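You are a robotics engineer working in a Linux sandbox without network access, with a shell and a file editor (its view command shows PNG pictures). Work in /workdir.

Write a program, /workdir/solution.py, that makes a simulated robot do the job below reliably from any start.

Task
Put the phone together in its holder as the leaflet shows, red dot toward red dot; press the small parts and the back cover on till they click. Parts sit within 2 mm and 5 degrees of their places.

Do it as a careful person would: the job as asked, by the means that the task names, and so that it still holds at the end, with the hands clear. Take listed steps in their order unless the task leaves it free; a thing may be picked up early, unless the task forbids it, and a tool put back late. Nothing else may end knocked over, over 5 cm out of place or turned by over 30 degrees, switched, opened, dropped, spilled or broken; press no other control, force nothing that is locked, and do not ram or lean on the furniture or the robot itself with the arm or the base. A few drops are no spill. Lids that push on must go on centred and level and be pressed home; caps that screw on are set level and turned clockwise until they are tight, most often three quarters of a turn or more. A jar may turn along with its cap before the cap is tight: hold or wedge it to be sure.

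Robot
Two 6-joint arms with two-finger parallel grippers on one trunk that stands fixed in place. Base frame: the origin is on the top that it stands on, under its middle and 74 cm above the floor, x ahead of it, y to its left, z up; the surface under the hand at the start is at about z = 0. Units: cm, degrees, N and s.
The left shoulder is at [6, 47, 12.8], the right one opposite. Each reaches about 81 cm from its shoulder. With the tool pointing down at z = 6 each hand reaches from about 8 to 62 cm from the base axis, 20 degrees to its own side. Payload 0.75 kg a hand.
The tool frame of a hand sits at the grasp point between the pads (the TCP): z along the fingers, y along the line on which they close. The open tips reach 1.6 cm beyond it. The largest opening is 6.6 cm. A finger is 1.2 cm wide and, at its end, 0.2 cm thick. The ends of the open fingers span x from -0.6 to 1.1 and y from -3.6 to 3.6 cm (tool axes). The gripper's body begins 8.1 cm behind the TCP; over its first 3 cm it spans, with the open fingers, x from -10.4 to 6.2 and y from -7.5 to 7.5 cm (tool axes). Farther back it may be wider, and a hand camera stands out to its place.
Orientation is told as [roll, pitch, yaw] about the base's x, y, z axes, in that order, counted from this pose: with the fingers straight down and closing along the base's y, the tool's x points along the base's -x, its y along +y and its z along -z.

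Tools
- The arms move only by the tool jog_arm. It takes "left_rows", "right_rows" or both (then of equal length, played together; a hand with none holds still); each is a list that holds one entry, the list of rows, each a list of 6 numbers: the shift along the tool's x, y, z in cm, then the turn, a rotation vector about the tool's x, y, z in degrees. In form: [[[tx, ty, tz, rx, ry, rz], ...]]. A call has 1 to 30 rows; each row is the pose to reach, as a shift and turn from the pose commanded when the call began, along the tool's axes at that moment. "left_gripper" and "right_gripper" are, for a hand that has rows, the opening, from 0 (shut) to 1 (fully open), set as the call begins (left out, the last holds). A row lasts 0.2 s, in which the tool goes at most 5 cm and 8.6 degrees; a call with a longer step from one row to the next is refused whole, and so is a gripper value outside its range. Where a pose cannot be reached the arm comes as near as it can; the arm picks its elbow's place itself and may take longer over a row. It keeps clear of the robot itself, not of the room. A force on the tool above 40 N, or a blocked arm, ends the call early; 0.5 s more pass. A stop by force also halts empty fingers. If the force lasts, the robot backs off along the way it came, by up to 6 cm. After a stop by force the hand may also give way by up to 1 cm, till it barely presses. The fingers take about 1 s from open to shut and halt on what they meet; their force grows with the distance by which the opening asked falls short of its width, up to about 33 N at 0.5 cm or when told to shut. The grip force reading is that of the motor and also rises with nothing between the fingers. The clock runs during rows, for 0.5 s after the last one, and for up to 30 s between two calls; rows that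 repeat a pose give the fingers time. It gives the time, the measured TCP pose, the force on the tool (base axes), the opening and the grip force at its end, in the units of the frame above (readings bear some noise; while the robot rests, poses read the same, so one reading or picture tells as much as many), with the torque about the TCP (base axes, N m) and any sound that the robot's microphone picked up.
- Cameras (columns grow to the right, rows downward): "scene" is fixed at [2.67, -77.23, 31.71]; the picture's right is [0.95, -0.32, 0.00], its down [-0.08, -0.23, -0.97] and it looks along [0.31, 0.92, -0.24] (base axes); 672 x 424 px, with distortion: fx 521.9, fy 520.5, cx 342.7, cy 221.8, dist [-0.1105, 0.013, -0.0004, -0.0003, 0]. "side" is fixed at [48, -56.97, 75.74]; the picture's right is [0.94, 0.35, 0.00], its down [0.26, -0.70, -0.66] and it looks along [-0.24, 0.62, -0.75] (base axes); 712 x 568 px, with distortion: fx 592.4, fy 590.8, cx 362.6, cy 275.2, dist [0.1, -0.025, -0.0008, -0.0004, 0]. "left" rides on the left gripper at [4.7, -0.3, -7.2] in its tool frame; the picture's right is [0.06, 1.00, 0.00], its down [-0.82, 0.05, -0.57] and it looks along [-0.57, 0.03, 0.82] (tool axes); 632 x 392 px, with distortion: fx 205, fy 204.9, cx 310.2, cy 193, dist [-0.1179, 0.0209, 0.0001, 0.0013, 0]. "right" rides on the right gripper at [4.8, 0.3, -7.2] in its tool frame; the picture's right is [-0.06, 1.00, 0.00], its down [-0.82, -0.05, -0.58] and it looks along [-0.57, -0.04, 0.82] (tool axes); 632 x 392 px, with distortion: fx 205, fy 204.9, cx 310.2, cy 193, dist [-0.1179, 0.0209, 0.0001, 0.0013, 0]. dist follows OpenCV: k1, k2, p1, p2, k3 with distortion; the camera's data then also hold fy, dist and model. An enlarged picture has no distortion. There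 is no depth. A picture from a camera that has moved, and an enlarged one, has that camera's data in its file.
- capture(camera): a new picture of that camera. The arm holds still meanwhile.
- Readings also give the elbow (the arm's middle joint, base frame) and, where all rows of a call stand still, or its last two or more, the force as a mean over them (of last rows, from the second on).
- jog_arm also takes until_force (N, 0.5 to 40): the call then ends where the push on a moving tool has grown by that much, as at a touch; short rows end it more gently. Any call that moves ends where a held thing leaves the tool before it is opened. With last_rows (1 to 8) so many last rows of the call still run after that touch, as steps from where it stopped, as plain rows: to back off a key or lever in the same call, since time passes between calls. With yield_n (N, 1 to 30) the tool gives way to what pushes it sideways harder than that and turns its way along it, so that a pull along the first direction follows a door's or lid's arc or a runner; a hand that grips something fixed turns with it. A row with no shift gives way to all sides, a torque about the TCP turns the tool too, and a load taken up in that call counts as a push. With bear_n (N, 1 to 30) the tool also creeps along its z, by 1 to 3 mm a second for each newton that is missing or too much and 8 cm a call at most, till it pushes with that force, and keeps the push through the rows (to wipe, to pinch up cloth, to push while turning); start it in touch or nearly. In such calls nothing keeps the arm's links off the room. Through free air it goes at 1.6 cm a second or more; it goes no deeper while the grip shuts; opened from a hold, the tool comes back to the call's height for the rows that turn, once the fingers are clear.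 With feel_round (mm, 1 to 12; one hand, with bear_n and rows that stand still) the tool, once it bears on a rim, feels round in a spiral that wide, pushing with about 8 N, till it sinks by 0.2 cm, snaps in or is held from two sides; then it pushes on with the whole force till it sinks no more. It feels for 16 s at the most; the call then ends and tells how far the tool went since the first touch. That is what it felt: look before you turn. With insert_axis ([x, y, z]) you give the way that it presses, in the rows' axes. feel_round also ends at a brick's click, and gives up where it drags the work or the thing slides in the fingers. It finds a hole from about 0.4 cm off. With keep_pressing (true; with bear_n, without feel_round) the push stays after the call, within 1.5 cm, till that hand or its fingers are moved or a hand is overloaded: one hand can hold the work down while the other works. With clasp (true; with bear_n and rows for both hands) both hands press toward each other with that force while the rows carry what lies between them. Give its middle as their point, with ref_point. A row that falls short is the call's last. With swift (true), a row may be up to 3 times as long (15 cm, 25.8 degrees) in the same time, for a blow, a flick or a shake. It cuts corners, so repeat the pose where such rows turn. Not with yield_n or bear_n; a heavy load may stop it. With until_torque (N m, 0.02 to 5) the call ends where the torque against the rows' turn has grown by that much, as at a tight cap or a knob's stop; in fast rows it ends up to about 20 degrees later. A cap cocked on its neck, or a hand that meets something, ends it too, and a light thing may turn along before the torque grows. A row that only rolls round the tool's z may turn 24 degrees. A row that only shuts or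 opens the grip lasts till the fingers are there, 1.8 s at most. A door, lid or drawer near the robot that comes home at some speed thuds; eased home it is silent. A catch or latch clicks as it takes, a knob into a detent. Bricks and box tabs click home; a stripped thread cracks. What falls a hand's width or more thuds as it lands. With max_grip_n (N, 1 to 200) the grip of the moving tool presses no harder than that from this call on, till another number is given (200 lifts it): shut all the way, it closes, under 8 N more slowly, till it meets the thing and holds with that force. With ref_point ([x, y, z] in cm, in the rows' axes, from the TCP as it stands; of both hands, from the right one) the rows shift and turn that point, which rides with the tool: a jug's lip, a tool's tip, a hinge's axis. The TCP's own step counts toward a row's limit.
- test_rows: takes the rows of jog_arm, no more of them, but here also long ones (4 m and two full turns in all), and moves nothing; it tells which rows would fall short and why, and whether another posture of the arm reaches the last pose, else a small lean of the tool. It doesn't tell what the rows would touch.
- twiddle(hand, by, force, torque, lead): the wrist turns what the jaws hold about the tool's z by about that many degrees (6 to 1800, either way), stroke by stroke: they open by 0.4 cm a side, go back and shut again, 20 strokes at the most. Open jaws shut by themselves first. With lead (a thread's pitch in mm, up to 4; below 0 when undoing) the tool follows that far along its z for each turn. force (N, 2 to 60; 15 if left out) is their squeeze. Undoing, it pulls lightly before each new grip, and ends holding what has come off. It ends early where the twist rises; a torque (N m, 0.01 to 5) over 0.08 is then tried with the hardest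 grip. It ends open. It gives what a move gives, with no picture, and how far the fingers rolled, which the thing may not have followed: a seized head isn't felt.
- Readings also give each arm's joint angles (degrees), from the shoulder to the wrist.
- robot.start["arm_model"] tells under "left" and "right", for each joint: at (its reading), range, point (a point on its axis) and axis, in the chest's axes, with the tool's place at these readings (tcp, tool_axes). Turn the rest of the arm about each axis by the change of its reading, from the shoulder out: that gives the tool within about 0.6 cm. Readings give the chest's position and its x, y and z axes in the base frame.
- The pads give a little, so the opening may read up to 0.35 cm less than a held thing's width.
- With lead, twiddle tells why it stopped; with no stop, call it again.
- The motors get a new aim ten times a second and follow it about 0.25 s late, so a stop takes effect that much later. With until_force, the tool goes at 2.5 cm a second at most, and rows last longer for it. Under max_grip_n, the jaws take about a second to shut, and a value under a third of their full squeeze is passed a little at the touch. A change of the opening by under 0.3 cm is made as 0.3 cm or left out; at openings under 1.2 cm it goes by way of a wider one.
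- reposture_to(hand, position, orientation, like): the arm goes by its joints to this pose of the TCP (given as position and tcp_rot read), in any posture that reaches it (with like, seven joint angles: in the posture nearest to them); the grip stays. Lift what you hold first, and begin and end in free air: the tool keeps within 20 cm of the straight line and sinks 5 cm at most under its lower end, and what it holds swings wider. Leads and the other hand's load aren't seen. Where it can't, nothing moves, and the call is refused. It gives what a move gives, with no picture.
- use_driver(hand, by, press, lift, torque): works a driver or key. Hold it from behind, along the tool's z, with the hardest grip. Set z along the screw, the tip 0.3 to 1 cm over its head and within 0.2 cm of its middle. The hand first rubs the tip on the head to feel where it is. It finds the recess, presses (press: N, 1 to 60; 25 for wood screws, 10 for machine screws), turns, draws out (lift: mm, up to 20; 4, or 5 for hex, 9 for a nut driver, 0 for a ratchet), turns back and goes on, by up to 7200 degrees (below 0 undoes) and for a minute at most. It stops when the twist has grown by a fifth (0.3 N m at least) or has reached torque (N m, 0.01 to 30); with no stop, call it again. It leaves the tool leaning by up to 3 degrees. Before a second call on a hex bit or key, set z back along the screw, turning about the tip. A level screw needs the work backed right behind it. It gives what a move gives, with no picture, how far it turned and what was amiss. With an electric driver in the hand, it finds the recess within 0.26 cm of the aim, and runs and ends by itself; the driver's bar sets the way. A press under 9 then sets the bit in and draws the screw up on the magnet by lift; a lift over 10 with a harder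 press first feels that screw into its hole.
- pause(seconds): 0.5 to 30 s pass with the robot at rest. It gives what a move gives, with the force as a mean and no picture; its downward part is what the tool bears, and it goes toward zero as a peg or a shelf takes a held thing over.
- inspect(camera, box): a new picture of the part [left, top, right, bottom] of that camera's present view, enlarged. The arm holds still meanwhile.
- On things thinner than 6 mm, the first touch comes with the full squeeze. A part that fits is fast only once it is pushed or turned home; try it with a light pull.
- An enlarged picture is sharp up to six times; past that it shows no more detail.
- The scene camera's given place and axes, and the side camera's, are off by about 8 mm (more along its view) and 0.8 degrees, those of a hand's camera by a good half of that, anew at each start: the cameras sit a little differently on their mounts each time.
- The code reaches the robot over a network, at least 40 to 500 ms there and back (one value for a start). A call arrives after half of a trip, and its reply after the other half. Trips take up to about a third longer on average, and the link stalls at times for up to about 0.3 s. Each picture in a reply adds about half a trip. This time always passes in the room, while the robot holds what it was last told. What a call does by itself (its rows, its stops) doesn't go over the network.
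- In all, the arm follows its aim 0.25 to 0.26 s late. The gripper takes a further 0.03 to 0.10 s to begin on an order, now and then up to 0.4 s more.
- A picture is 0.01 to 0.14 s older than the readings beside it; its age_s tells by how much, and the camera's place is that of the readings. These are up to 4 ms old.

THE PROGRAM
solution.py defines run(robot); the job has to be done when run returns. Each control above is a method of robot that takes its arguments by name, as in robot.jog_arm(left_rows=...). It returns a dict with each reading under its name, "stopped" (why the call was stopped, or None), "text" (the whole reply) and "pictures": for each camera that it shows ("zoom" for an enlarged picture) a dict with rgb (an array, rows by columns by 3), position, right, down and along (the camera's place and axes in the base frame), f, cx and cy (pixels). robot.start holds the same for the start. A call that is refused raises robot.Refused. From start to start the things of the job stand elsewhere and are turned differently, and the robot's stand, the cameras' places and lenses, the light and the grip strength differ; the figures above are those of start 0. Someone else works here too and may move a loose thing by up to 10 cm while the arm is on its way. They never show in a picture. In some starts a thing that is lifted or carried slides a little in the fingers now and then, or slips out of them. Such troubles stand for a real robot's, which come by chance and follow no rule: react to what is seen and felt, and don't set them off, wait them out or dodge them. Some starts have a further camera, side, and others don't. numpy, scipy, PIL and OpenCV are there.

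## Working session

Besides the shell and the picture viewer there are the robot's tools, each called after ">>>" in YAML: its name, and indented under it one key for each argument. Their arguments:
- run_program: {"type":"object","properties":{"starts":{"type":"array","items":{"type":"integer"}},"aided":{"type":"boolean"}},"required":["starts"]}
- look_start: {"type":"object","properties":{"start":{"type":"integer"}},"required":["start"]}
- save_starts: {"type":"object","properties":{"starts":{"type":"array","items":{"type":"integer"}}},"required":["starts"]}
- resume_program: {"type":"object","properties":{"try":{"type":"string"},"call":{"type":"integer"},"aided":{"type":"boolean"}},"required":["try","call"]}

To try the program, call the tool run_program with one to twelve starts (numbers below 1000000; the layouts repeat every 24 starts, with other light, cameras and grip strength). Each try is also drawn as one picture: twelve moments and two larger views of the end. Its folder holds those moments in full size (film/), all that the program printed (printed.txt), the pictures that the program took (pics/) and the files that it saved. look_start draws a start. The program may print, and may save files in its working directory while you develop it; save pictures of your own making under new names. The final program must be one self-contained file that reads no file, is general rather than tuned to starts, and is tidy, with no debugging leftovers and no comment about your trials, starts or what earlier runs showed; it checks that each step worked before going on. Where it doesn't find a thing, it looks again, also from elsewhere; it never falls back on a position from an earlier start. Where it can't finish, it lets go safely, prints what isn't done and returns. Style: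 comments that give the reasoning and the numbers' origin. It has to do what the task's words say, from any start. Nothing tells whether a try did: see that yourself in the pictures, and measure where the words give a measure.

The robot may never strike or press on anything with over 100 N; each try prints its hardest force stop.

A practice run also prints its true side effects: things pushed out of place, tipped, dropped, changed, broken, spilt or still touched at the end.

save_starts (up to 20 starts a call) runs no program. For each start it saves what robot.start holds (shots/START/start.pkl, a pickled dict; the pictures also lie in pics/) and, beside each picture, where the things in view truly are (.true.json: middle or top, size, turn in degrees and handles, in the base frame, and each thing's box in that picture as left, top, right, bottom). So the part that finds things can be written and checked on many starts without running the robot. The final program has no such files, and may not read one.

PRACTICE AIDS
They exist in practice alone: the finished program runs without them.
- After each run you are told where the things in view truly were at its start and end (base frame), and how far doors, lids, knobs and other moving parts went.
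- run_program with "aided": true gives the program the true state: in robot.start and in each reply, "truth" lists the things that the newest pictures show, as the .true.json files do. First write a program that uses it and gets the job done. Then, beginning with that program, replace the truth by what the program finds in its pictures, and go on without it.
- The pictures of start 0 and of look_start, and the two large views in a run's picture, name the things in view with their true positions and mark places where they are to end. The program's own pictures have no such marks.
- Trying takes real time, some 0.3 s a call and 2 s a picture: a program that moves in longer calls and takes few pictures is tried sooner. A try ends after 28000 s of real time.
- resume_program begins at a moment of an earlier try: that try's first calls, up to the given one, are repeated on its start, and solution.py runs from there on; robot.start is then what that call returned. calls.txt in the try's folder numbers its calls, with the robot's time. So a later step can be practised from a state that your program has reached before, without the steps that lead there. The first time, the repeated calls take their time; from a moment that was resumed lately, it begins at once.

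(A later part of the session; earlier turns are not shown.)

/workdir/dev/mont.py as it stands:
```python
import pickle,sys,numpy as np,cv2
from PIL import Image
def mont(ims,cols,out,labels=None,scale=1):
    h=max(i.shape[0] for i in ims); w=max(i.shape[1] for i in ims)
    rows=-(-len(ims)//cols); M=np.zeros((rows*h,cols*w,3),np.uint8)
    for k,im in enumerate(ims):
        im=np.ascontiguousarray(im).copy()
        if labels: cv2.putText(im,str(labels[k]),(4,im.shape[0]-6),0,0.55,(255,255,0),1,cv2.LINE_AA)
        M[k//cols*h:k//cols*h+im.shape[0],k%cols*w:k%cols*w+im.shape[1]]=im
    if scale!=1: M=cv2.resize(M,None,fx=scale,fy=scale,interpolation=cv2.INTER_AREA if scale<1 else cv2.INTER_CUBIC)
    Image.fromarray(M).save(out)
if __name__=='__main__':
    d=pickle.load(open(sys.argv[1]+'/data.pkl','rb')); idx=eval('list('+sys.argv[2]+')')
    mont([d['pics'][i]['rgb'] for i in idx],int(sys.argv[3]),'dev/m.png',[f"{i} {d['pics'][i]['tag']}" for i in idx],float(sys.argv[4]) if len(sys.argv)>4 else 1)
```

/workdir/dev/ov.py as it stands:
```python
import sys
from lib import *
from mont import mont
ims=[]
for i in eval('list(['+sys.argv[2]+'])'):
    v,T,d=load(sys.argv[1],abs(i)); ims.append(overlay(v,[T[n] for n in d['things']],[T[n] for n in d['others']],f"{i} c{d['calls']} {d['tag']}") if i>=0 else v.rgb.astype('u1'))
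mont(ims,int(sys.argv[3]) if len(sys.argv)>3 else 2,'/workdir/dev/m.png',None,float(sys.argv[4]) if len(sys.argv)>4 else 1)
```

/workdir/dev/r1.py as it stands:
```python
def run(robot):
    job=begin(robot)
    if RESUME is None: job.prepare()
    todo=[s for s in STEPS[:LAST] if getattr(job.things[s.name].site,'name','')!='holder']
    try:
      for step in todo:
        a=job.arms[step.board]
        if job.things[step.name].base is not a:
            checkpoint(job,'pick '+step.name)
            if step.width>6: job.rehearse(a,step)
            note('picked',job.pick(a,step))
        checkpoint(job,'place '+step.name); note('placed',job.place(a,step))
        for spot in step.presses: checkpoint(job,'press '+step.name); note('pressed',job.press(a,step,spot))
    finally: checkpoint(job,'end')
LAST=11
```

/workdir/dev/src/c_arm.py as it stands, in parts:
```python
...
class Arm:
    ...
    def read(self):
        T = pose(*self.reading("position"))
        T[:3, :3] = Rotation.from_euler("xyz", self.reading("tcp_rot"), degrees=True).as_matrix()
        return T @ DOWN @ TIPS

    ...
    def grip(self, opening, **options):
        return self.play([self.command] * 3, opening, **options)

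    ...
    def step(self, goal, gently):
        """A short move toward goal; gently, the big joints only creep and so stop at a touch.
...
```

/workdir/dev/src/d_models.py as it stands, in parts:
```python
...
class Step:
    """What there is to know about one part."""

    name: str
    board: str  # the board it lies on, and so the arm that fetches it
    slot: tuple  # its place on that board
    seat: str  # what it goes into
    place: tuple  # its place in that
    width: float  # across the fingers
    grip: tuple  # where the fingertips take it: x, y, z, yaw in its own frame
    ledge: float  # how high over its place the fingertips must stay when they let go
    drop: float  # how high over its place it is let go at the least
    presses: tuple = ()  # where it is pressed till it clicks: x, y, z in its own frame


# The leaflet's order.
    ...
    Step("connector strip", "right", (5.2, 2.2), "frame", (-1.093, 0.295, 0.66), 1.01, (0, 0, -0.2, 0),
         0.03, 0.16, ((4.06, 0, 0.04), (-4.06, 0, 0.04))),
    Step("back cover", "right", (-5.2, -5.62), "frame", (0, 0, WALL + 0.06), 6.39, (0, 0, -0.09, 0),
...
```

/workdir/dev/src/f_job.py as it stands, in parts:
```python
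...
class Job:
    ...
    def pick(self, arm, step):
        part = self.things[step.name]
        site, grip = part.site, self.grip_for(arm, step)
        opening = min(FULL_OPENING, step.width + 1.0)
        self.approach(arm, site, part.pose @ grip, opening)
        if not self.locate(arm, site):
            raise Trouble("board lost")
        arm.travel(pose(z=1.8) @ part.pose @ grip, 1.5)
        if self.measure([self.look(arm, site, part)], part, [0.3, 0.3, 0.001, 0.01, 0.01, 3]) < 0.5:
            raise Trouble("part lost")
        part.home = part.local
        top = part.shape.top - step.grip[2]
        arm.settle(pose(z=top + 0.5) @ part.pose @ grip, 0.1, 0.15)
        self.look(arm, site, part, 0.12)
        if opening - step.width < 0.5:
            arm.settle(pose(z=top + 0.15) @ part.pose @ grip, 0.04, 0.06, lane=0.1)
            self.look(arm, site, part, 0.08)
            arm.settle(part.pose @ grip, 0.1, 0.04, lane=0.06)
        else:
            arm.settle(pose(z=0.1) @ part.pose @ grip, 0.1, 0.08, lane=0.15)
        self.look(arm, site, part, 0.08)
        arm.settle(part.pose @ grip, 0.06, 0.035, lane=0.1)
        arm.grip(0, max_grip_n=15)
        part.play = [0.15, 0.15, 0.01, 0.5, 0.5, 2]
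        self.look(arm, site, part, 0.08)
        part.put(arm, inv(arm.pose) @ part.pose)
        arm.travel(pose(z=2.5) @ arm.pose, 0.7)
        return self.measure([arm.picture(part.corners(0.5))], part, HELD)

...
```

```bash
cd /workdir; cat runs/058_start0/log.txt | grep -v trace | cut -c1-330; cat runs/058_start0/printed.txt
```

```text
[908 1502s] == checkpoint 908 pick connector strip cpu 0
[913 1509s]   locate right right True 0 share 1.00 shift [ 0.12 -0.22 -0.17] turn [-1.25 -0.71  1.18]
[916 1513s]   look right right 1 share 1.00 shift [ 0.11 -0.19 -0.21] turn [-1.28 -0.69  1.24] z 3.18 | conn 1.00 [ 0  0 -1]
[916 1513s]   measure connector strip in right 2 share 1.00 off [ 0.   -0.    0.   -0.    0.   -0.12] local [5.2 2.2 1.4]
[919 1516s]   settle True 3 calls [0.1  0.15] {} z 2.06 miss [0.02 0.02 0.01] [-0.1  0.1  0.2] F [0.0, -0.3, 0.0]
[921 1517s]   look right right 3 share 1.00 shift [ 0.1  -0.15 -0.18] turn [-1.27 -0.67  1.22] z 2.10 | conn 1.00 [0 0 0]
[930 1542s]   settle True 9 calls [0.1  0.08] {'lane': 0.15} z 1.42 miss [0.01 0.02 0.08] [0.3 0.1 0. ] F [0.5, -0.6, 2.0]
[932 1544s]   look right right 4 share 1.00 shift [ 0.1  -0.16 -0.19] turn [-1.26 -0.66  1.21] z 1.46 | conn 1.00 [ 0 -1  0]
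[935 1554s]   settle True 3 calls [0.06 0.04] {'lane': 0.1} z 1.32 miss [-0.05 -0.02  0.02] [ 0.4  0.2 -0.1] F [-0.4, -0.9, 0.6]
[936 1556s]   grip (0,) {'max_grip_n': 15} 0.87 18.1
[938 1557s]   look right right 5 share 0.84 shift [ 0.09 -0.16 -0.15] turn [-1.26 -0.66  1.2 ] z 1.35 | conn 0.82 [-2 -4  1]
[941 1561s]   measure connector strip in hand 6 share 0.82 off [-0.01  0.    0.   -0.02  1.66  0.06] local [-0.25 -0.01 -0.06]
[941 1561s] picked 0.82
[941 1561s] == checkpoint 941 place connector strip cpu 1
[946 1569s]   locate right holder True 7 share 0.92 shift [-0.02  0.34 -0.08] turn [-0.63 -1.19  2.81]
[949 1572s]   measure connector strip in hand 8 share 0.82 off [-0.   -0.    0.   -0.03  1.89  0.11] local [-0.26 -0.01 -0.06]
[949 1572s]   look right holder 9 share 0.93 shift [-0.02  0.3  -0.12] turn [-0.71 -1.35  2.87] z 4.26 | fram 0.84 [2 4 0] | main 0.82 [ 4 -1  0] | char 0.00 [0 0 0]
[951 1575s]   settle True 1 calls [0.1  0.15] {} z 3.30 miss [-0.03 -0.04 -0.08] [-0.1  0.2  0.1] F [3.9, 8.2, -0.4]
[953 1576s]   measure connector strip in hand 10 share 0.82 off [ 0.    0.    0.   -0.03  1.69  0.04] local [-0.26 -0.01 -0.06]
[953 1576s]   look right holder 11 share 0.93 shift [-0.01  0.31 -0.13] turn [-0.7  -1.38  2.96] z 3.20 | fram 0.85 [2 3 1] | main 0.90 [ 4 -1 -1] | char 0.00 [1 0 0]
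[960 1591s]   settle True 7 calls [0.06 0.06] {'lane': 0.1} z 2.92 miss [ 0.   -0.02  0.01] [0.1 0.3 0.2] F [-1.3, -1.2, 0.0]
[962 1592s]   measure connector strip in hand 12 share 0.84 off [ 0.    0.    0.   -0.02  1.52  0.  ] local [-0.26 -0.01 -0.05]
[962 1592s]   look right holder 13 share 0.87 shift [-0.02  0.32 -0.12] turn [-0.67 -1.39  2.95] z 2.93 | fram 0.76 [1 3 1] | main 0.75 [-1  1  3] | char 0.20 [ 2  0 -1]
[967 1600s]   settle True 5 calls [0.03 0.04 0.26] {'lane': 0.03} z 2.80 miss [ 0.01 -0.01 -0.02] [ 0.   0.5 -0. ] F [0.6, 2.0, 0.2]
[969 1601s]   measure connector strip in hand 14 share 0.83 off [ 0.    0.   -0.   -0.04  1.61  0.02] local [-0.26 -0.01 -0.05]
[969 1601s]   look right holder 15 share 0.89 shift [-0.02  0.3  -0.12] turn [-0.67 -1.39  2.95] z 2.80 | fram 0.87 [2 3 1] | main 0.62 [-5  2  1] | char 0.33 [ 2  0 -1]
[972 1605s]    REPLY reposture_to stopped (right hand): the held thing left the tool; the commanded pose is now the measured one ['stopped (right hand): the held thing left the tool; the commanded pose is now the measured one']
[978 1610s]   settle True 9 calls [0.03 0.04 0.26] {'lane': 0.03} z 2.80 miss [0.01 0.01 0.02] [0.1 0.1 0.1] F [0.2, 2.5, 1.2]
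[980 1612s]   measure connector strip in hand 16 share 0.18 off [ 0.03 -0.    0.    0.    1.02 -0.03] local [-0.29 -0.01 -0.05]
[980 1612s]   look right holder 17 share 0.96 shift [-0.03  0.31 -0.12] turn [-0.67 -1.38  2.95] z 2.77 | fram 0.96 [ 1 -1  2] | main 0.91 [ 3 -4  0] | char 0.25 [0 0 0]
[983 1615s]   settle True 3 calls [0.03 0.06 0.26] {'lane': 0.03} z 2.80 miss [-0.01 -0.01 -0.03] [ 0.1  0.5 -0.1] F [3.5, 7.4, 3.0]
[984 1616s]   grip (1.46,) {} 1.48 0.0
[986 1617s]   look right holder 18 share 0.79 shift [-0.02  0.3  -0.13] turn [-0.7  -1.39  2.96] z 2.81 | fram 0.80 [0 5 0] | main 0.83 [ 4 -1  0] | char 0.33 [0 1 0] | conn 0.40 [ 0 -4 -3]
[988 1622s]   grip (6.6,) {} 6.57 0.0
[990 1623s]   look right holder 19 share 0.81 shift [-0.02  0.31 -0.13] turn [-0.67 -1.43  2.94] z 4.76 | fram 0.83 [0 5 0] | main 0.79 [ 4 -2  0] | char 0.45 [0 2 1] | conn 0.52 [ 0 -2 -4]
[990 1623s]   measure connector strip in frame 20 share 0.38 off [ 0.01  0.04  0.   -0.33  0.12 -1.45] local [-1.09  0.34  0.74]
[990 1623s] placed 0.3776595744680851
[990 1623s] == checkpoint 990 press connector strip cpu 1
[995 1628s]   locate right holder True 21 share 0.47 shift [ 0.14  0.3  -0.08] turn [-0.69 -1.34  2.89]
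[998 1632s]   look right holder 22 share 0.77 shift [ 0.14  0.31 -0.11] turn [-0.7  -1.4   2.98] z 4.19 | fram 0.78 [-3  4  0] | main 0.72 [ 5 -1  1] | char 0.53 [1 2 1] | conn 0.31 [  2   5 -15]
[999 1637s]   grip (0,) {'max_grip_n': 15} 0.0 23.9
[1000 1638s]   settle True 1 calls [0.1  0.15] {} z 3.31 miss [0.08 0.03 0.09] [ 0.  -0.   0.1] F [3.3, 6.6, 0.6]
[1005 1648s]   settle True 5 calls [0.07 0.08] {'lane': 0.1} z 2.91 miss [-0.    0.05 -0.01] [ 0.   0.1 -0.1] F [2.3, 3.2, 1.1]
[1016 1661s]      push False from [29.31  6.27  2.9 ] (-2 -8 -16|4) (-2 -8 -17|9) (-2 -6 -19|14) (-2 -6 -19|13) (-2 -7 -20|17) (-2 -7 -21|22) (-4 -6 -20|26) (-4 -5 -20|25) (-4 -5 -21|31) (-4 -4 -21|36) (-1 -4 -15|2)
[1018 1665s]   grip (6.6,) {} 6.61 0.0
[1020 1666s]   look right holder 23 share 0.79 shift [ 0.15  0.32 -0.1 ] turn [-0.7  -1.41  2.96] z 4.67 | fram 0.81 [-1  3  0] | main 0.75 [ 6 -2  1] | char 0.54 [0 2 1] | conn 0.36 [  2   4 -17]
[1020 1666s]   measure connector strip in frame 24 share 0.51 off [ 0.01 -0.   -0.   -0.76 -0.42 -0.98] local [-1.08  0.29  0.74]
[1020 1666s] pressed False
[1020 1666s] == checkpoint 1020 press connector strip cpu 2
[1025 1672s]   locate right holder True 25 share 0.46 shift [-0.27  0.34 -0.19] turn [-0.64 -1.49  2.96]
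[1028 1675s]   look right holder 26 share 0.76 shift [-0.26  0.33 -0.19] turn [-0.63 -1.47  3.  ] z 4.43 | fram 0.89 [-3  3  0] | main 0.00 [0 0 0] | char 0.47 [1 2 0] | conn 0.52 [  2  -1 -11]
[1029 1680s]   grip (0,) {'max_grip_n': 15} 0.0 16.3
[1033 1684s]   settle True 4 calls [0.1  0.15] {} z 3.44 miss [ 0.02 -0.01 -0.12] [-0.1  0.   0. ] F [4.4, 9.0, -0.3]
[1040 1701s]   settle True 7 calls [0.07 0.08] {'lane': 0.1} z 3.04 miss [ 0.04 -0.03  0.01] [-0.2  0.   0. ] F [-1.3, -1.6, 0.2]
[1051 1714s]      push False from [29.17 14.35  3.05] (-1 0 -14|9) (-2 0 -14|8) (-3 -1 -16|10) (-4 0 -17|15) (-4 0 -17|19) (-4 0 -17|18) (-5 0 -18|25) (-5 0 -18|26) (-6 0 -19|28) (-6 0 -19|30) (-4 -7 -10|-1)
[1053 1718s]   grip (6.6,) {} 6.61 0.0
[1055 1720s]   look right holder 27 share 0.79 shift [-0.25  0.33 -0.16] turn [-0.57 -1.48  2.95] z 5.04 | fram 0.82 [0 0 2] | main 0.00 [0 0 0] | char 0.57 [5 3 0] | conn 0.43 [ 3 -2 -4]
[1055 1720s]   measure connector strip in frame 28 share 0.43 off [ 0.03 -0.02 -0.01 -0.42 -1.08 -0.36] local [-1.06  0.28  0.73]
[1055 1720s] pressed False
[1055 1720s] == checkpoint 1055 pick back cover cpu 3
[1059 1724s]   locate right holder True 29 share 0.44 shift [ 0.08  0.36 -0.13] turn [-0.76 -0.71  3.18]
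[1062 1728s]   look right holder 30 share 0.80 shift [ 0.    0.26 -0.11] turn [-0.8  -1.24  3.11] z 3.25 | fram 0.80 [0 0 1] | main 0.80 [ 5 -4  1] | char 0.54 [5 2 1]
[1067 1735s]   locate right right True 31 share 0.97 shift [ 0.32 -0.08 -0.15] turn [-0.85 -1.17  1.49]
[1070 1738s]   look right right 32 share 1.00 shift [ 0.33 -0.04 -0.17] turn [-0.73 -1.1   1.44] z 3.32 | back 1.00 [0 0 0]
[1070 1738s]   measure back cover in right 33 share 1.00 off [-0.  0. -0.  0. -0. -0.] local [-5.2  -5.62  1.4 ]
[1074 1742s]   settle True 4 calls [0.1  0.15] {} z 2.22 miss [0.07 0.02 0.06] [-0.1 -0.1 -0.2] F [2.0, 1.3, -1.2]
[1076 1744s]   look right right 34 share 1.00 shift [ 0.31 -0.04 -0.15] turn [-0.72 -1.1   1.52] z 2.30 | back 1.00 [ 0  0 -1]
[1089 1778s]   settle True 13 calls [0.04 0.06] {'lane': 0.1} z 1.87 miss [0.02 0.   0.04] [-0.1  0.  -0. ] F [0.0, -0.3, -0.3]
[1091 1779s]   look right right 35 share 1.00 shift [ 0.3  -0.05 -0.16] turn [-0.73 -1.07  1.52] z 1.92 | back 1.00 [0 0 0]
[1098 1796s]   settle True 7 calls [0.1  0.04] {'lane': 0.06} z 1.41 miss [-0.04 -0.04  0.03] [ 0.4  0.3 -0.1] F [-0.7, -0.1, 1.1]
[1099 1796s]   look right right 36 share 1.00 shift [ 0.28 -0.02 -0.15] turn [-0.71 -1.06  1.56] z 1.44 | back 1.00 [ 0  0 -1]
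[1100 1798s]   settle True 1 calls [0.06 0.04] {'lane': 0.1} z 1.41 miss [-0.01 -0.02  0.01] [ 0.1  0.3 -0.2] F [0.0, 0.2, 1.1]
[1101 1799s]   grip (0,) {'max_grip_n': 15} 6.31 12.3
[1103 1800s]   look right right 37 share 1.00 shift [ 0.3   0.02 -0.19] turn [-0.68 -1.03  1.56] z 1.38 | back 1.00 [-6  0 -2]
[1106 1804s]   measure back cover in hand 38 share 1.00 off [ 0.   -0.    0.01  0.22  0.24  0.02] local [-0.32 -0.02 -0.03]
[1106 1804s] picked 1.0
[1106 1804s] == checkpoint 1106 place back cover cpu 4
[1113 1814s]   settle True 3 calls [0.1  0.15] {} z 3.52 miss [-0.01  0.09  0.15] [-0.1 -0.1  0.1] F [2.1, 6.0, -0.7]
[1115 1816s]   measure back cover in hand 39 share 1.00 off [ 0.01 -0.01 -0.    0.22  0.22  0.04] local [-0.33 -0.02 -0.02]
[1115 1816s]   look right holder 40 share 0.90 shift [ 0.01  0.31 -0.1 ] turn [-0.8  -1.24  3.05] z 3.68 | fram 0.00 [0 0 0] | main 0.00 [0 0 0] | char 0.00 [0 0 0]
[1119 1823s]   settle True 4 calls [0.06 0.06] {'lane': 0.1} z 3.14 miss [ 0.02 -0.05 -0.02] [ 0.   0.4 -0. ] F [-0.9, -1.3, -0.8]
[1121 1824s]   measure back cover in hand 41 share 1.00 off [ 0.01 -0.01 -0.    0.22  0.21  0.05] local [-0.33 -0.02 -0.02]
[1121 1824s]   look right holder 42 share 0.89 shift [ 0.02  0.31 -0.1 ] turn [-0.79 -1.24  3.02] z 3.14 | fram 0.00 [0 0 0] | main 0.00 [0 0 0] | char 0.00 [0 0 0]
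[1123 1826s]   settle True 2 calls [0.03 0.04 0.16] {'lane': 0.03} z 3.03 miss [-0.01 -0.02  0.01] [ 0.1  0.4 -0.1] F [-0.7, -0.9, -0.3]
[1125 1827s]   measure back cover in hand 43 share 0.99 off [ 0.01 -0.01 -0.    0.22  0.28  0.05] local [-0.33 -0.01 -0.02]
[1125 1827s]   look right holder 44 share 0.91 shift [ 0.02  0.31 -0.11] turn [-0.78 -1.23  3.  ] z 3.03 | fram 0.00 [0 0 0] | main 0.00 [0 0 0] | char 0.00 [0 0 0]
[1128 1830s]   settle True 3 calls [0.03 0.04 0.16] {'lane': 0.03} z 3.03 miss [ 0.01  0.02 -0.  ] [0.1 0.3 0.1] F [0.5, 0.3, 1.7]
[1130 1832s]   measure back cover in hand 45 share 0.97 off [ 0.01 -0.01 -0.    0.22  0.29  0.05] local [-0.33 -0.02 -0.02]
[1130 1832s]   look right holder 46 share 0.87 shift [ 0.03  0.28 -0.1 ] turn [-0.78 -1.24  2.99] z 3.02 | fram 0.00 [0 0 0] | main 0.00 [0 0 0] | char 0.00 [0 0 0]
[1130 1832s]   settle True 0 calls [0.03 0.06 0.16] {'lane': 0.03} z 3.03 miss [ 0.01 -0.01 -0.01] [0.1 0.3 0.1] F [0.9, 0.9, -0.6]
[1131 1833s]   grip (6.6,) {} 6.61 0.0
[1133 1834s]   look right holder 47 share 0.91 shift [ 0.    0.32 -0.11] turn [-0.75 -1.25  2.98] z 3.01 | fram 0.00 [0 0 0] | main 0.00 [0 0 0] | char 0.00 [0 0 0] | back 0.97 [2 1 2]
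[1147 1876s]   settle True 14 calls [0.1  0.08] {'lane': 0.07} z 3.47 miss [ 0.06  0.03 -0.08] [-0.1 -0.3 -0.1] F [0.5, 0.6, -0.6]
[1149 1879s]   grip (6.6,) {} 6.61 0.0
[1151 1880s]   look right holder 48 share 0.92 shift [ 0.06  0.3  -0.1 ] turn [-0.61 -1.38  2.9 ] z 5.24 | fram 0.00 [0 0 0] | main 0.00 [0 0 0] | char 0.00 [0 0 0] | back 0.95 [2 1 2]
[1151 1880s]   measure back cover in frame 49 share 0.95 off [0.02 0.01 0.08 0.13 0.09 0.16] local [0.02 0.01 1.  ]
[1151 1880s] placed 0.9487951807228916
[1151 1880s] == checkpoint 1151 press back cover cpu 5
[1154 1883s]   look right holder 50 share 0.93 shift [ 0.03  0.32 -0.11] turn [-0.73 -1.35  2.93] z 4.11 | fram 0.00 [0 0 0] | main 0.00 [0 0 0] | char 0.00 [0 0 0] | back 0.96 [2 1 1]
[1155 1888s]   grip (0,) {'max_grip_n': 15} 0.0 9.7
[1156 1889s]   settle True 1 calls [0.1  0.15] {} z 3.68 miss [ 0.09 -0.    0.02] [-0.3 -0.1 -0. ] F [0.9, 3.1, 0.9]
[1163 1912s]   settle True 7 calls [0.07 0.08] {'lane': 0.1} z 3.28 miss [0.03 0.06 0.08] [-0.3 -0.1 -0. ] F [1.1, 2.8, 1.8]
[1170 1920s]    REPLY jog_arm None ['heard: snap, pop']
[1171 1921s]    REPLY jog_arm None ['heard: pop']
[1171 1921s]      push True from [28.95  9.29  3.36] (-3 -6 -13|4) (-3 -6 -15|8) (-3 -6 -17|14) (-3 -7 -17|14) (-4 -8 -18|16) (-4 -8 -19|19) (-3 -5 -27|21) (-5 -3 -8|0)
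[1172 1923s]    REPLY jog_arm None ['heard: snap']
[1173 1925s]   grip (6.6,) {} 6.57 0.0
[1175 1926s]   look right holder 51 share 0.93 shift [ 0.    0.29 -0.11] turn [-0.6  -1.36  2.89] z 5.33 | fram 0.00 [0 0 0] | main 0.00 [0 0 0] | char 0.00 [0 0 0] | back 0.95 [1 0 1]
[1175 1926s]   measure back cover in frame 52 share 0.95 off [ 0.01 -0.    0.15  0.11  0.11  0.13] local [ 0.01 -0.    0.99]
[1175 1926s] pressed True
[1175 1926s] == checkpoint 1175 end cpu 5
```

View /workdir/runs/058_start0/film.png

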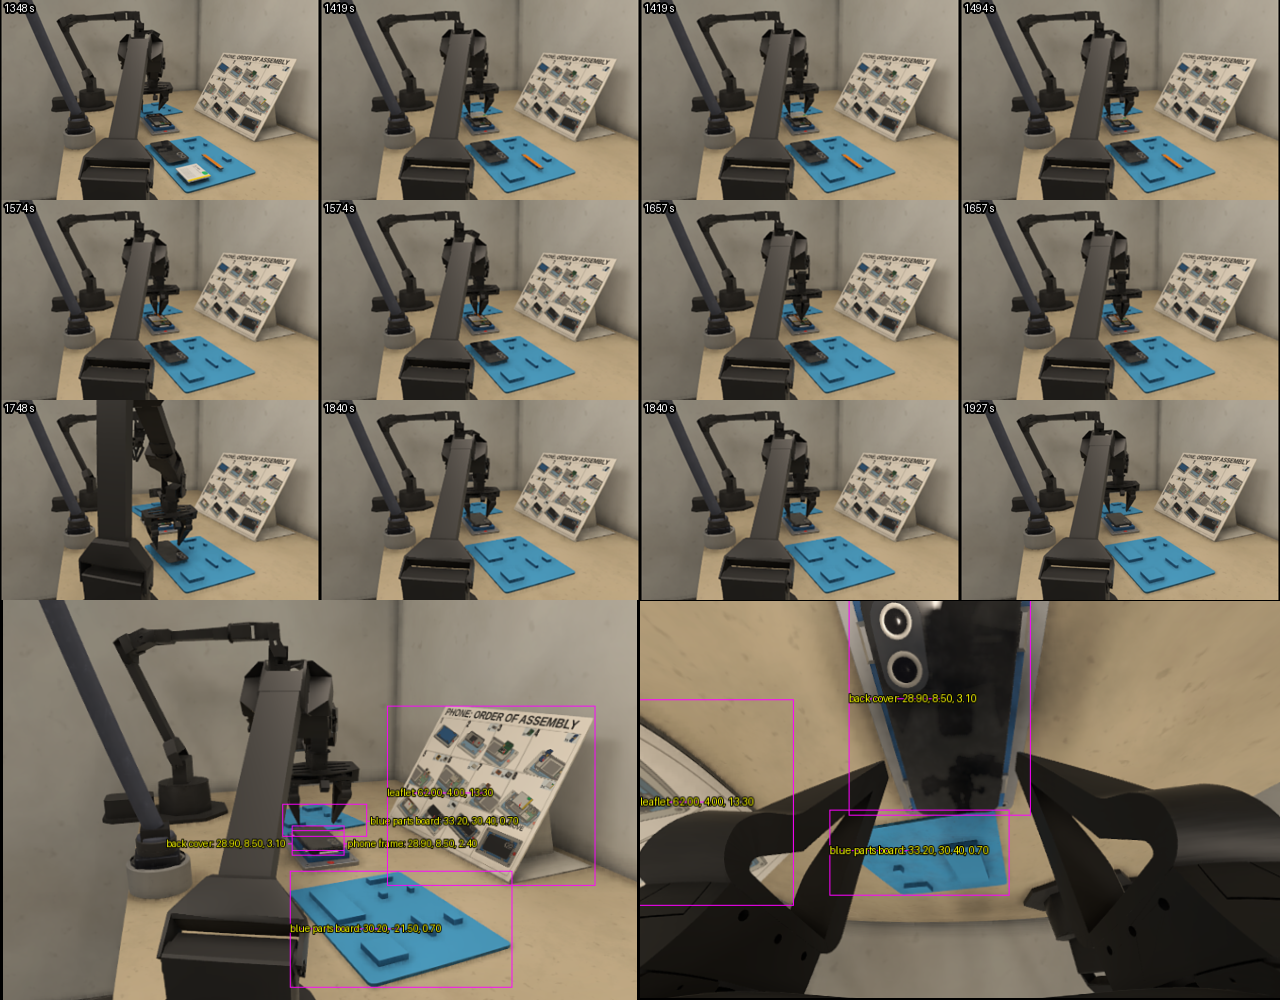

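```bash
cd /workdir/dev; python3 ov.py 058 "-6,-13,-15,-17,-18,-19" 2 1.2; sed -n '/\[967/,/\[984/p' ../runs/058_start0/log.txt | grep trace
```

```text
[967 1600s]         trace i(0 -1 13) p(0 -2 12) r(-5 -12 -3) r(0 7 0) r(0 -2 -3) r(1 0 -1)
[978 1610s]         trace i(2 -2 0) r(5 4 -2) r(3 0 -2) r(5 7 -2) r(3 5 -1) r(1 -2 -2) r(-1 -10 -2) r(-1 -8 0) r(-2 -9 0) r(1 0 1)
[983 1615s]         trace i(6 4 -2) r(5 2 -2) r(5 5 -1) r(-1 0 -2)
```

View /workdir/dev/m.png

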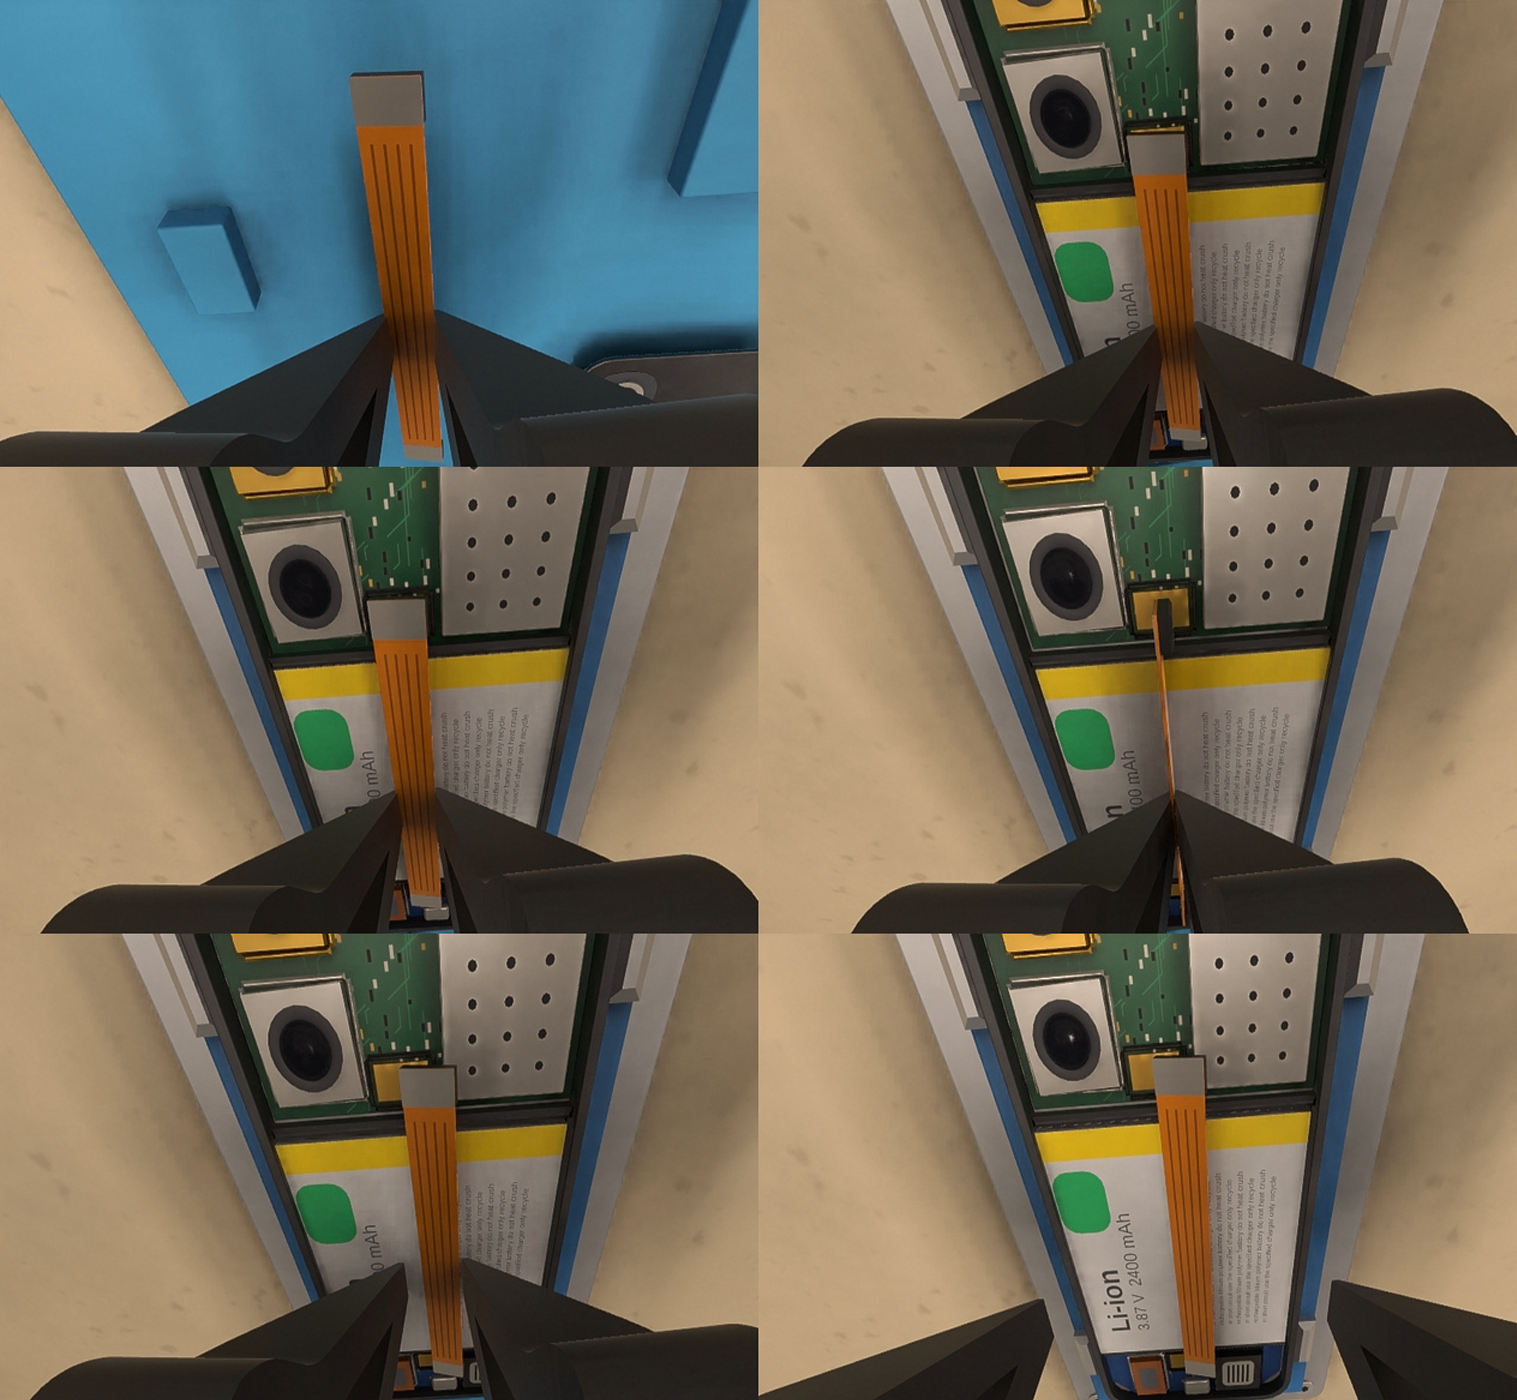

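```bash
cd /workdir/dev; python3 - <<'E'
import re
p='src/f_job.py'; s=open(p).read()
s=s.replace("""        arm.grip(0, max_grip_n=15)
        part.play =""","""        arm.grip(0, max_grip_n=step.squeeze)
        part.play =""")
open(p,'w').write(s)
p='src/d_models.py'; s=open(p).read()
s=s.replace("""    presses: tuple = ()  # where it is pressed till it clicks: x, y, z in its own frame
""","""    presses: tuple = ()  # where it is pressed till it clicks: x, y, z in its own frame
    squeeze: float = 15  # N
""").replace("((4.06, 0, 0.04), (-4.06, 0, 0.04))),","((4.06, 0, 0.04), (-4.06, 0, 0.04)), 4),")
open(p,'w').write(s)
E
python3 mk3.py r1.py ../runs/057_start0/cp_908.pkl
```

```text
(no output)
```

>>> resume_program:
  try: "057_start0"
  call: 908

```text
start 0: the program crashed; ended at 1594 s after 47 calls; force stops 0; side effects: none; picture: runs/059_start0/film.png
truly, at the start (base frame, cm): phone frame middle [28.1, 29.3, 1.8], turned -79.0 degrees; main board middle [36.6, 37.7, 1.5], turned -79.0 degrees; charging board middle [33.8, -10.2, 1.6], turned -84.0 degrees; phone battery middle [25.6, -30.5, 1.6], turned -84.0 degrees; large camera middle [38.1, 30.3, 1.6], turned -79.0 degrees; small camera middle [39.1, 24.8, 1.6], turned -79.0 degrees; loudspeaker middle [32.0, -15.8, 1.6], turned -84.0 degrees; vibration motor middle [36.8, -15.3, 1.6], turned -84.0 degrees; board shield middle [37.8, -25.9, 1.4], turned -84.0 degrees; connector strip middle [33.0, -26.3, 1.3], turned -84.0 degrees; back cover middle [24.2, -16.8, 1.5], turned -84.0 degrees; blue parts board middle [30.3, -21.4, 0.7], turned -84.0 degrees; blue parts board middle [33.2, 30.4, 0.7], turned -79.0 degrees; leaflet middle [62.0, 4.0, 13.3], turned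 -87.0 degrees
truly, at the end (base frame, cm): phone frame middle [28.9, 8.5, 2.4], turned -90.0 degrees; main board middle [28.9, 3.8, 2.4], turned -90.0 degrees; charging board middle [28.9, 14.1, 2.4], turned -90.0 degrees; phone battery middle [28.9, 9.5, 2.5], turned -90.0 degrees; large camera middle [30.8, 4.8, 2.6], turned -88.0 degrees; small camera middle [30.8, 2.9, 2.6], turned -90.0 degrees; loudspeaker middle [27.5, 14.1, 2.5], turned -90.0 degrees; vibration motor middle [30.5, 14.0, 2.5], turned -90.0 degrees; board shield middle [27.3, 4.2, 2.5], turned -90.0 degrees; connector strip middle [29.6, 9.5, 2.8], turned -90.0 degrees; back cover middle [24.1, -16.8, 1.5], turned -85.0 degrees; blue parts board middle [33.2, 30.4, 0.7], turned -79.0 degrees; blue parts board middle [30.2, -21.4, 0.7], turned -85.0 degrees; leaflet middle [62.0, 4.0, 13.3], turned -87.0 degrees
Traceback (most recent call last):
  File "solution.py", line 1136, in run
    checkpoint(job,'place '+step.name); note('placed',job.place(a,step))
                                                      ~~~~~~~~~^^^^^^^^
  File "solution.py", line 987, in place
    arm.travel(hand_for(release + 0.9), 1.0)
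    ~~~~~~~~~~^^^^^^^^^^^^^^^^^^^^^^^^^^^^^^
  File "solution.py", line 572, in travel
    self.glide(self.chain.forward(self.lead(joints, change))[0], step, opening)
    ~~~~~~~~~~^^^^^^^^^^^^^^^^^^^^^^^^^^^^^^^^^^^^^^^^^^^^^^^^^^^^^^^^^^^^^^^^^
  File "solution.py", line 551, in glide
    raise Trouble(f"the {self.side} arm was stopped: {stopped}")
<run_path>.Trouble: the right arm was stopped: stopped in row 1 (right hand): the held thing left the tool; the commanded pose is now the measured one
```

```bash
cd /workdir; cat runs/059_start0/log.txt | grep -E "grip|REPLY|measure|push|check|pressed|locate" | cut -c1-250; cat runs/059_start0/printed.txt
```

```text
[908 1502s] == checkpoint 908 pick connector strip cpu 0
[913 1509s]   locate right right True 0 share 1.00 shift [ 0.13 -0.21 -0.2 ] turn [-1.2  -0.72  1.15]
[916 1513s]   measure connector strip in right 2 share 1.00 off [ 0.   -0.   -0.   -0.    0.   -0.09] local [5.2 2.2 1.4]
[941 1577s]   grip (0,) {'max_grip_n': 4} 0.87 13.9
[946 1582s]   measure connector strip in hand 6 share 0.99 off [-0.01 -0.    0.    0.08  0.2  -0.07] local [-0.22 -0.01 -0.09]
[946 1582s] == checkpoint 946 place connector strip cpu 1
[951 1589s]   locate right holder True 7 share 0.91 shift [-0.01  0.32 -0.1 ] turn [-0.6  -1.2   2.91]
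[954 1592s]   measure connector strip in hand 8 share 0.42 off [-0.01  0.01  0.    0.01 -0.11  0.09] local [-0.22 -0.02 -0.09]
[955 1594s]    REPLY jog_arm stopped in row 1 (right hand): the held thing left the tool; the commanded pose is now the measured one ['stopped in row 1 (right hand): the held thing left the tool; the commanded pose is now the measured one']
[955 1594s] == checkpoint 955 end cpu 1
Traceback (most recent call last):
  File "solution.py", line 1136, in run
    checkpoint(job,'place '+step.name); note('placed',job.place(a,step))
                                                      ~~~~~~~~~^^^^^^^^
  File "solution.py", line 987, in place
    arm.travel(hand_for(release + 0.9), 1.0)
    ~~~~~~~~~~^^^^^^^^^^^^^^^^^^^^^^^^^^^^^^
  File "solution.py", line 572, in travel
    self.glide(self.chain.forward(self.lead(joints, change))[0], step, opening)
    ~~~~~~~~~~^^^^^^^^^^^^^^^^^^^^^^^^^^^^^^^^^^^^^^^^^^^^^^^^^^^^^^^^^^^^^^^^^
  File "solution.py", line 551, in glide
    raise Trouble(f"the {self.side} arm was stopped: {stopped}")
<run_path>.Trouble: the right arm was stopped: stopped in row 1 (right hand): the held thing left the tool; the commanded pose is now the measured one
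```

```bash
cd /workdir/dev; grep -h -B1 -A0 -E "grip \(0,\)" ../runs/05[2478]*/log.txt | grep grip | cut -c1-100; python3 ov.py 059 "-4,-5,-6,-7,-8" 2 1.2; sed -n '1,/\[955/p' ../runs/059_start0/log.txt | cut -c1-200
```

```text
[49 82s]   grip (0,) {'max_grip_n': 15} 6.35 12.8
[122 227s]   grip (0,) {'max_grip_n': 15} 5.81 12.2
[240 412s]   grip (0,) {'max_grip_n': 15} 5.81 12.6
[323 529s]   grip (0,) {'max_grip_n': 15} 1.52 12.3
[390 612s]   grip (0,) {'max_grip_n': 15} 0.0 18.8
[444 742s]   grip (0,) {'max_grip_n': 15} 1.22 12.0
[496 812s]   grip (0,) {'max_grip_n': 15} 0.0 14.3
[543 914s]   grip (0,) {'max_grip_n': 15} 3.15 13.4
[538 898s]   grip (0,) {'max_grip_n': 15} 3.19 12.2
[607 986s]   grip (0,) {'max_grip_n': 15} 0.0 24.1
[652 1069s]   grip (0,) {'max_grip_n': 15} 0.91 21.4
[696 1141s]   grip (0,) {'max_grip_n': 15} 0.0 1.7
[747 1256s]   grip (0,) {'max_grip_n': 15} 1.44 12.7
[787 1316s]   grip (0,) {'max_grip_n': 15} 0.0 25.8
[836 1403s]   grip (0,) {'max_grip_n': 15} 5.78 16.0
[939 1561s]   grip (0,) {'max_grip_n': 15} 0.87 19.2
[936 1556s]   grip (0,) {'max_grip_n': 15} 0.87 18.1
[999 1637s]   grip (0,) {'max_grip_n': 15} 0.0 23.9
[1029 1680s]   grip (0,) {'max_grip_n': 15} 0.0 16.3
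[1101 1799s]   grip (0,) {'max_grip_n': 15} 6.31 12.3
[1155 1888s]   grip (0,) {'max_grip_n': 15} 0.0 9.7
[908 1502s] == checkpoint 908 pick connector strip cpu 0
[913 1509s]   locate right right True 0 share 1.00 shift [ 0.13 -0.21 -0.2 ] turn [-1.2  -0.72  1.15]
[916 1513s]   look right right 1 share 1.00 shift [ 0.11 -0.18 -0.17] turn [-1.21 -0.68  1.18] z 3.27 | conn 1.00 [ 0  0 -1]
[916 1513s]   measure connector strip in right 2 share 1.00 off [ 0.   -0.   -0.   -0.    0.   -0.09] local [5.2 2.2 1.4]
[918 1515s]   settle True 2 calls [0.1  0.15] {} z 2.06 miss [ 0.03 -0.01 -0.09] [0.  0.1 0.2] F [-1.9, -0.5, 0.5]
[918 1515s]         trace i(8 10 120) r(15 13 34) r(3 0 -9)
[920 1516s]   look right right 3 share 1.00 shift [ 0.1  -0.15 -0.18] turn [-1.23 -0.68  1.19] z 1.92 | conn 1.00 [ 0  0 -1]
[933 1559s]   settle True 13 calls [0.1  0.08] {'lane': 0.15} z 1.42 miss [ 0.06 -0.02  0.06] [0.  0.4 0. ] F [-0.3, 0.4, 1.5]
[933 1559s]         trace i(-2 -1 49) p(-5 -4 47) p(-5 -7 45) p(-5 -8 43) p(-4 -11 41) p(-4 -13 40) r(6 -9 34) p(3 -8 31) p(0 -8 26) p(-2 -7 23) p(-4 -6 21) p(-5 -5 18) p(-6 -4 17) r(6 -2 6)
[935 1560s]   look right right 4 share 1.00 shift [ 0.1  -0.15 -0.2 ] turn [-1.23 -0.66  1.18] z 1.46 | conn 1.00 [ 0 -1 -1]
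[940 1575s]   settle True 5 calls [0.06 0.04] {'lane': 0.1} z 1.32 miss [-0.04 -0.03  0.03] [0.2 0.3 0.1] F [-0.2, 0.2, 0.1]
[940 1575s]         trace i(6 -2 14) p(5 -5 9) p(3 -7 6) p(2 -9 4) p(-1 -8 2) r(-3 -2 3)
[941 1577s]   grip (0,) {'max_grip_n': 4} 0.87 13.9
[943 1578s]   look right right 5 share 0.99 shift [ 0.13 -0.16 -0.21] turn [-1.24 -0.67  1.19] z 1.31 | conn 0.99 [-5  7  7]
[946 1582s]   measure connector strip in hand 6 share 0.99 off [-0.01 -0.    0.    0.08  0.2  -0.07] local [-0.22 -0.01 -0.09]
[946 1582s] picked 0.9864864864864865
[946 1582s] == checkpoint 946 place connector strip cpu 1
[951 1589s]   locate right holder True 7 share 0.91 shift [-0.01  0.32 -0.1 ] turn [-0.6  -1.2   2.91]
[954 1592s]   measure connector strip in hand 8 share 0.42 off [-0.01  0.01  0.    0.01 -0.11  0.09] local [-0.22 -0.02 -0.09]
[954 1592s]   look right holder 9 share 0.93 shift [ 0.03  0.44 -0.11] turn [-0.48 -1.47  2.88] z 4.24 | fram 0.83 [2 4 0] | main 0.81 [ 4 -1  0] | char 0.00 [0 0 0]
[955 1594s]    REPLY jog_arm stopped in row 1 (right hand): the held thing left the tool; the commanded pose is now the measured one ['stopped in row 1 (right hand): the held thing left the tool; the 
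```

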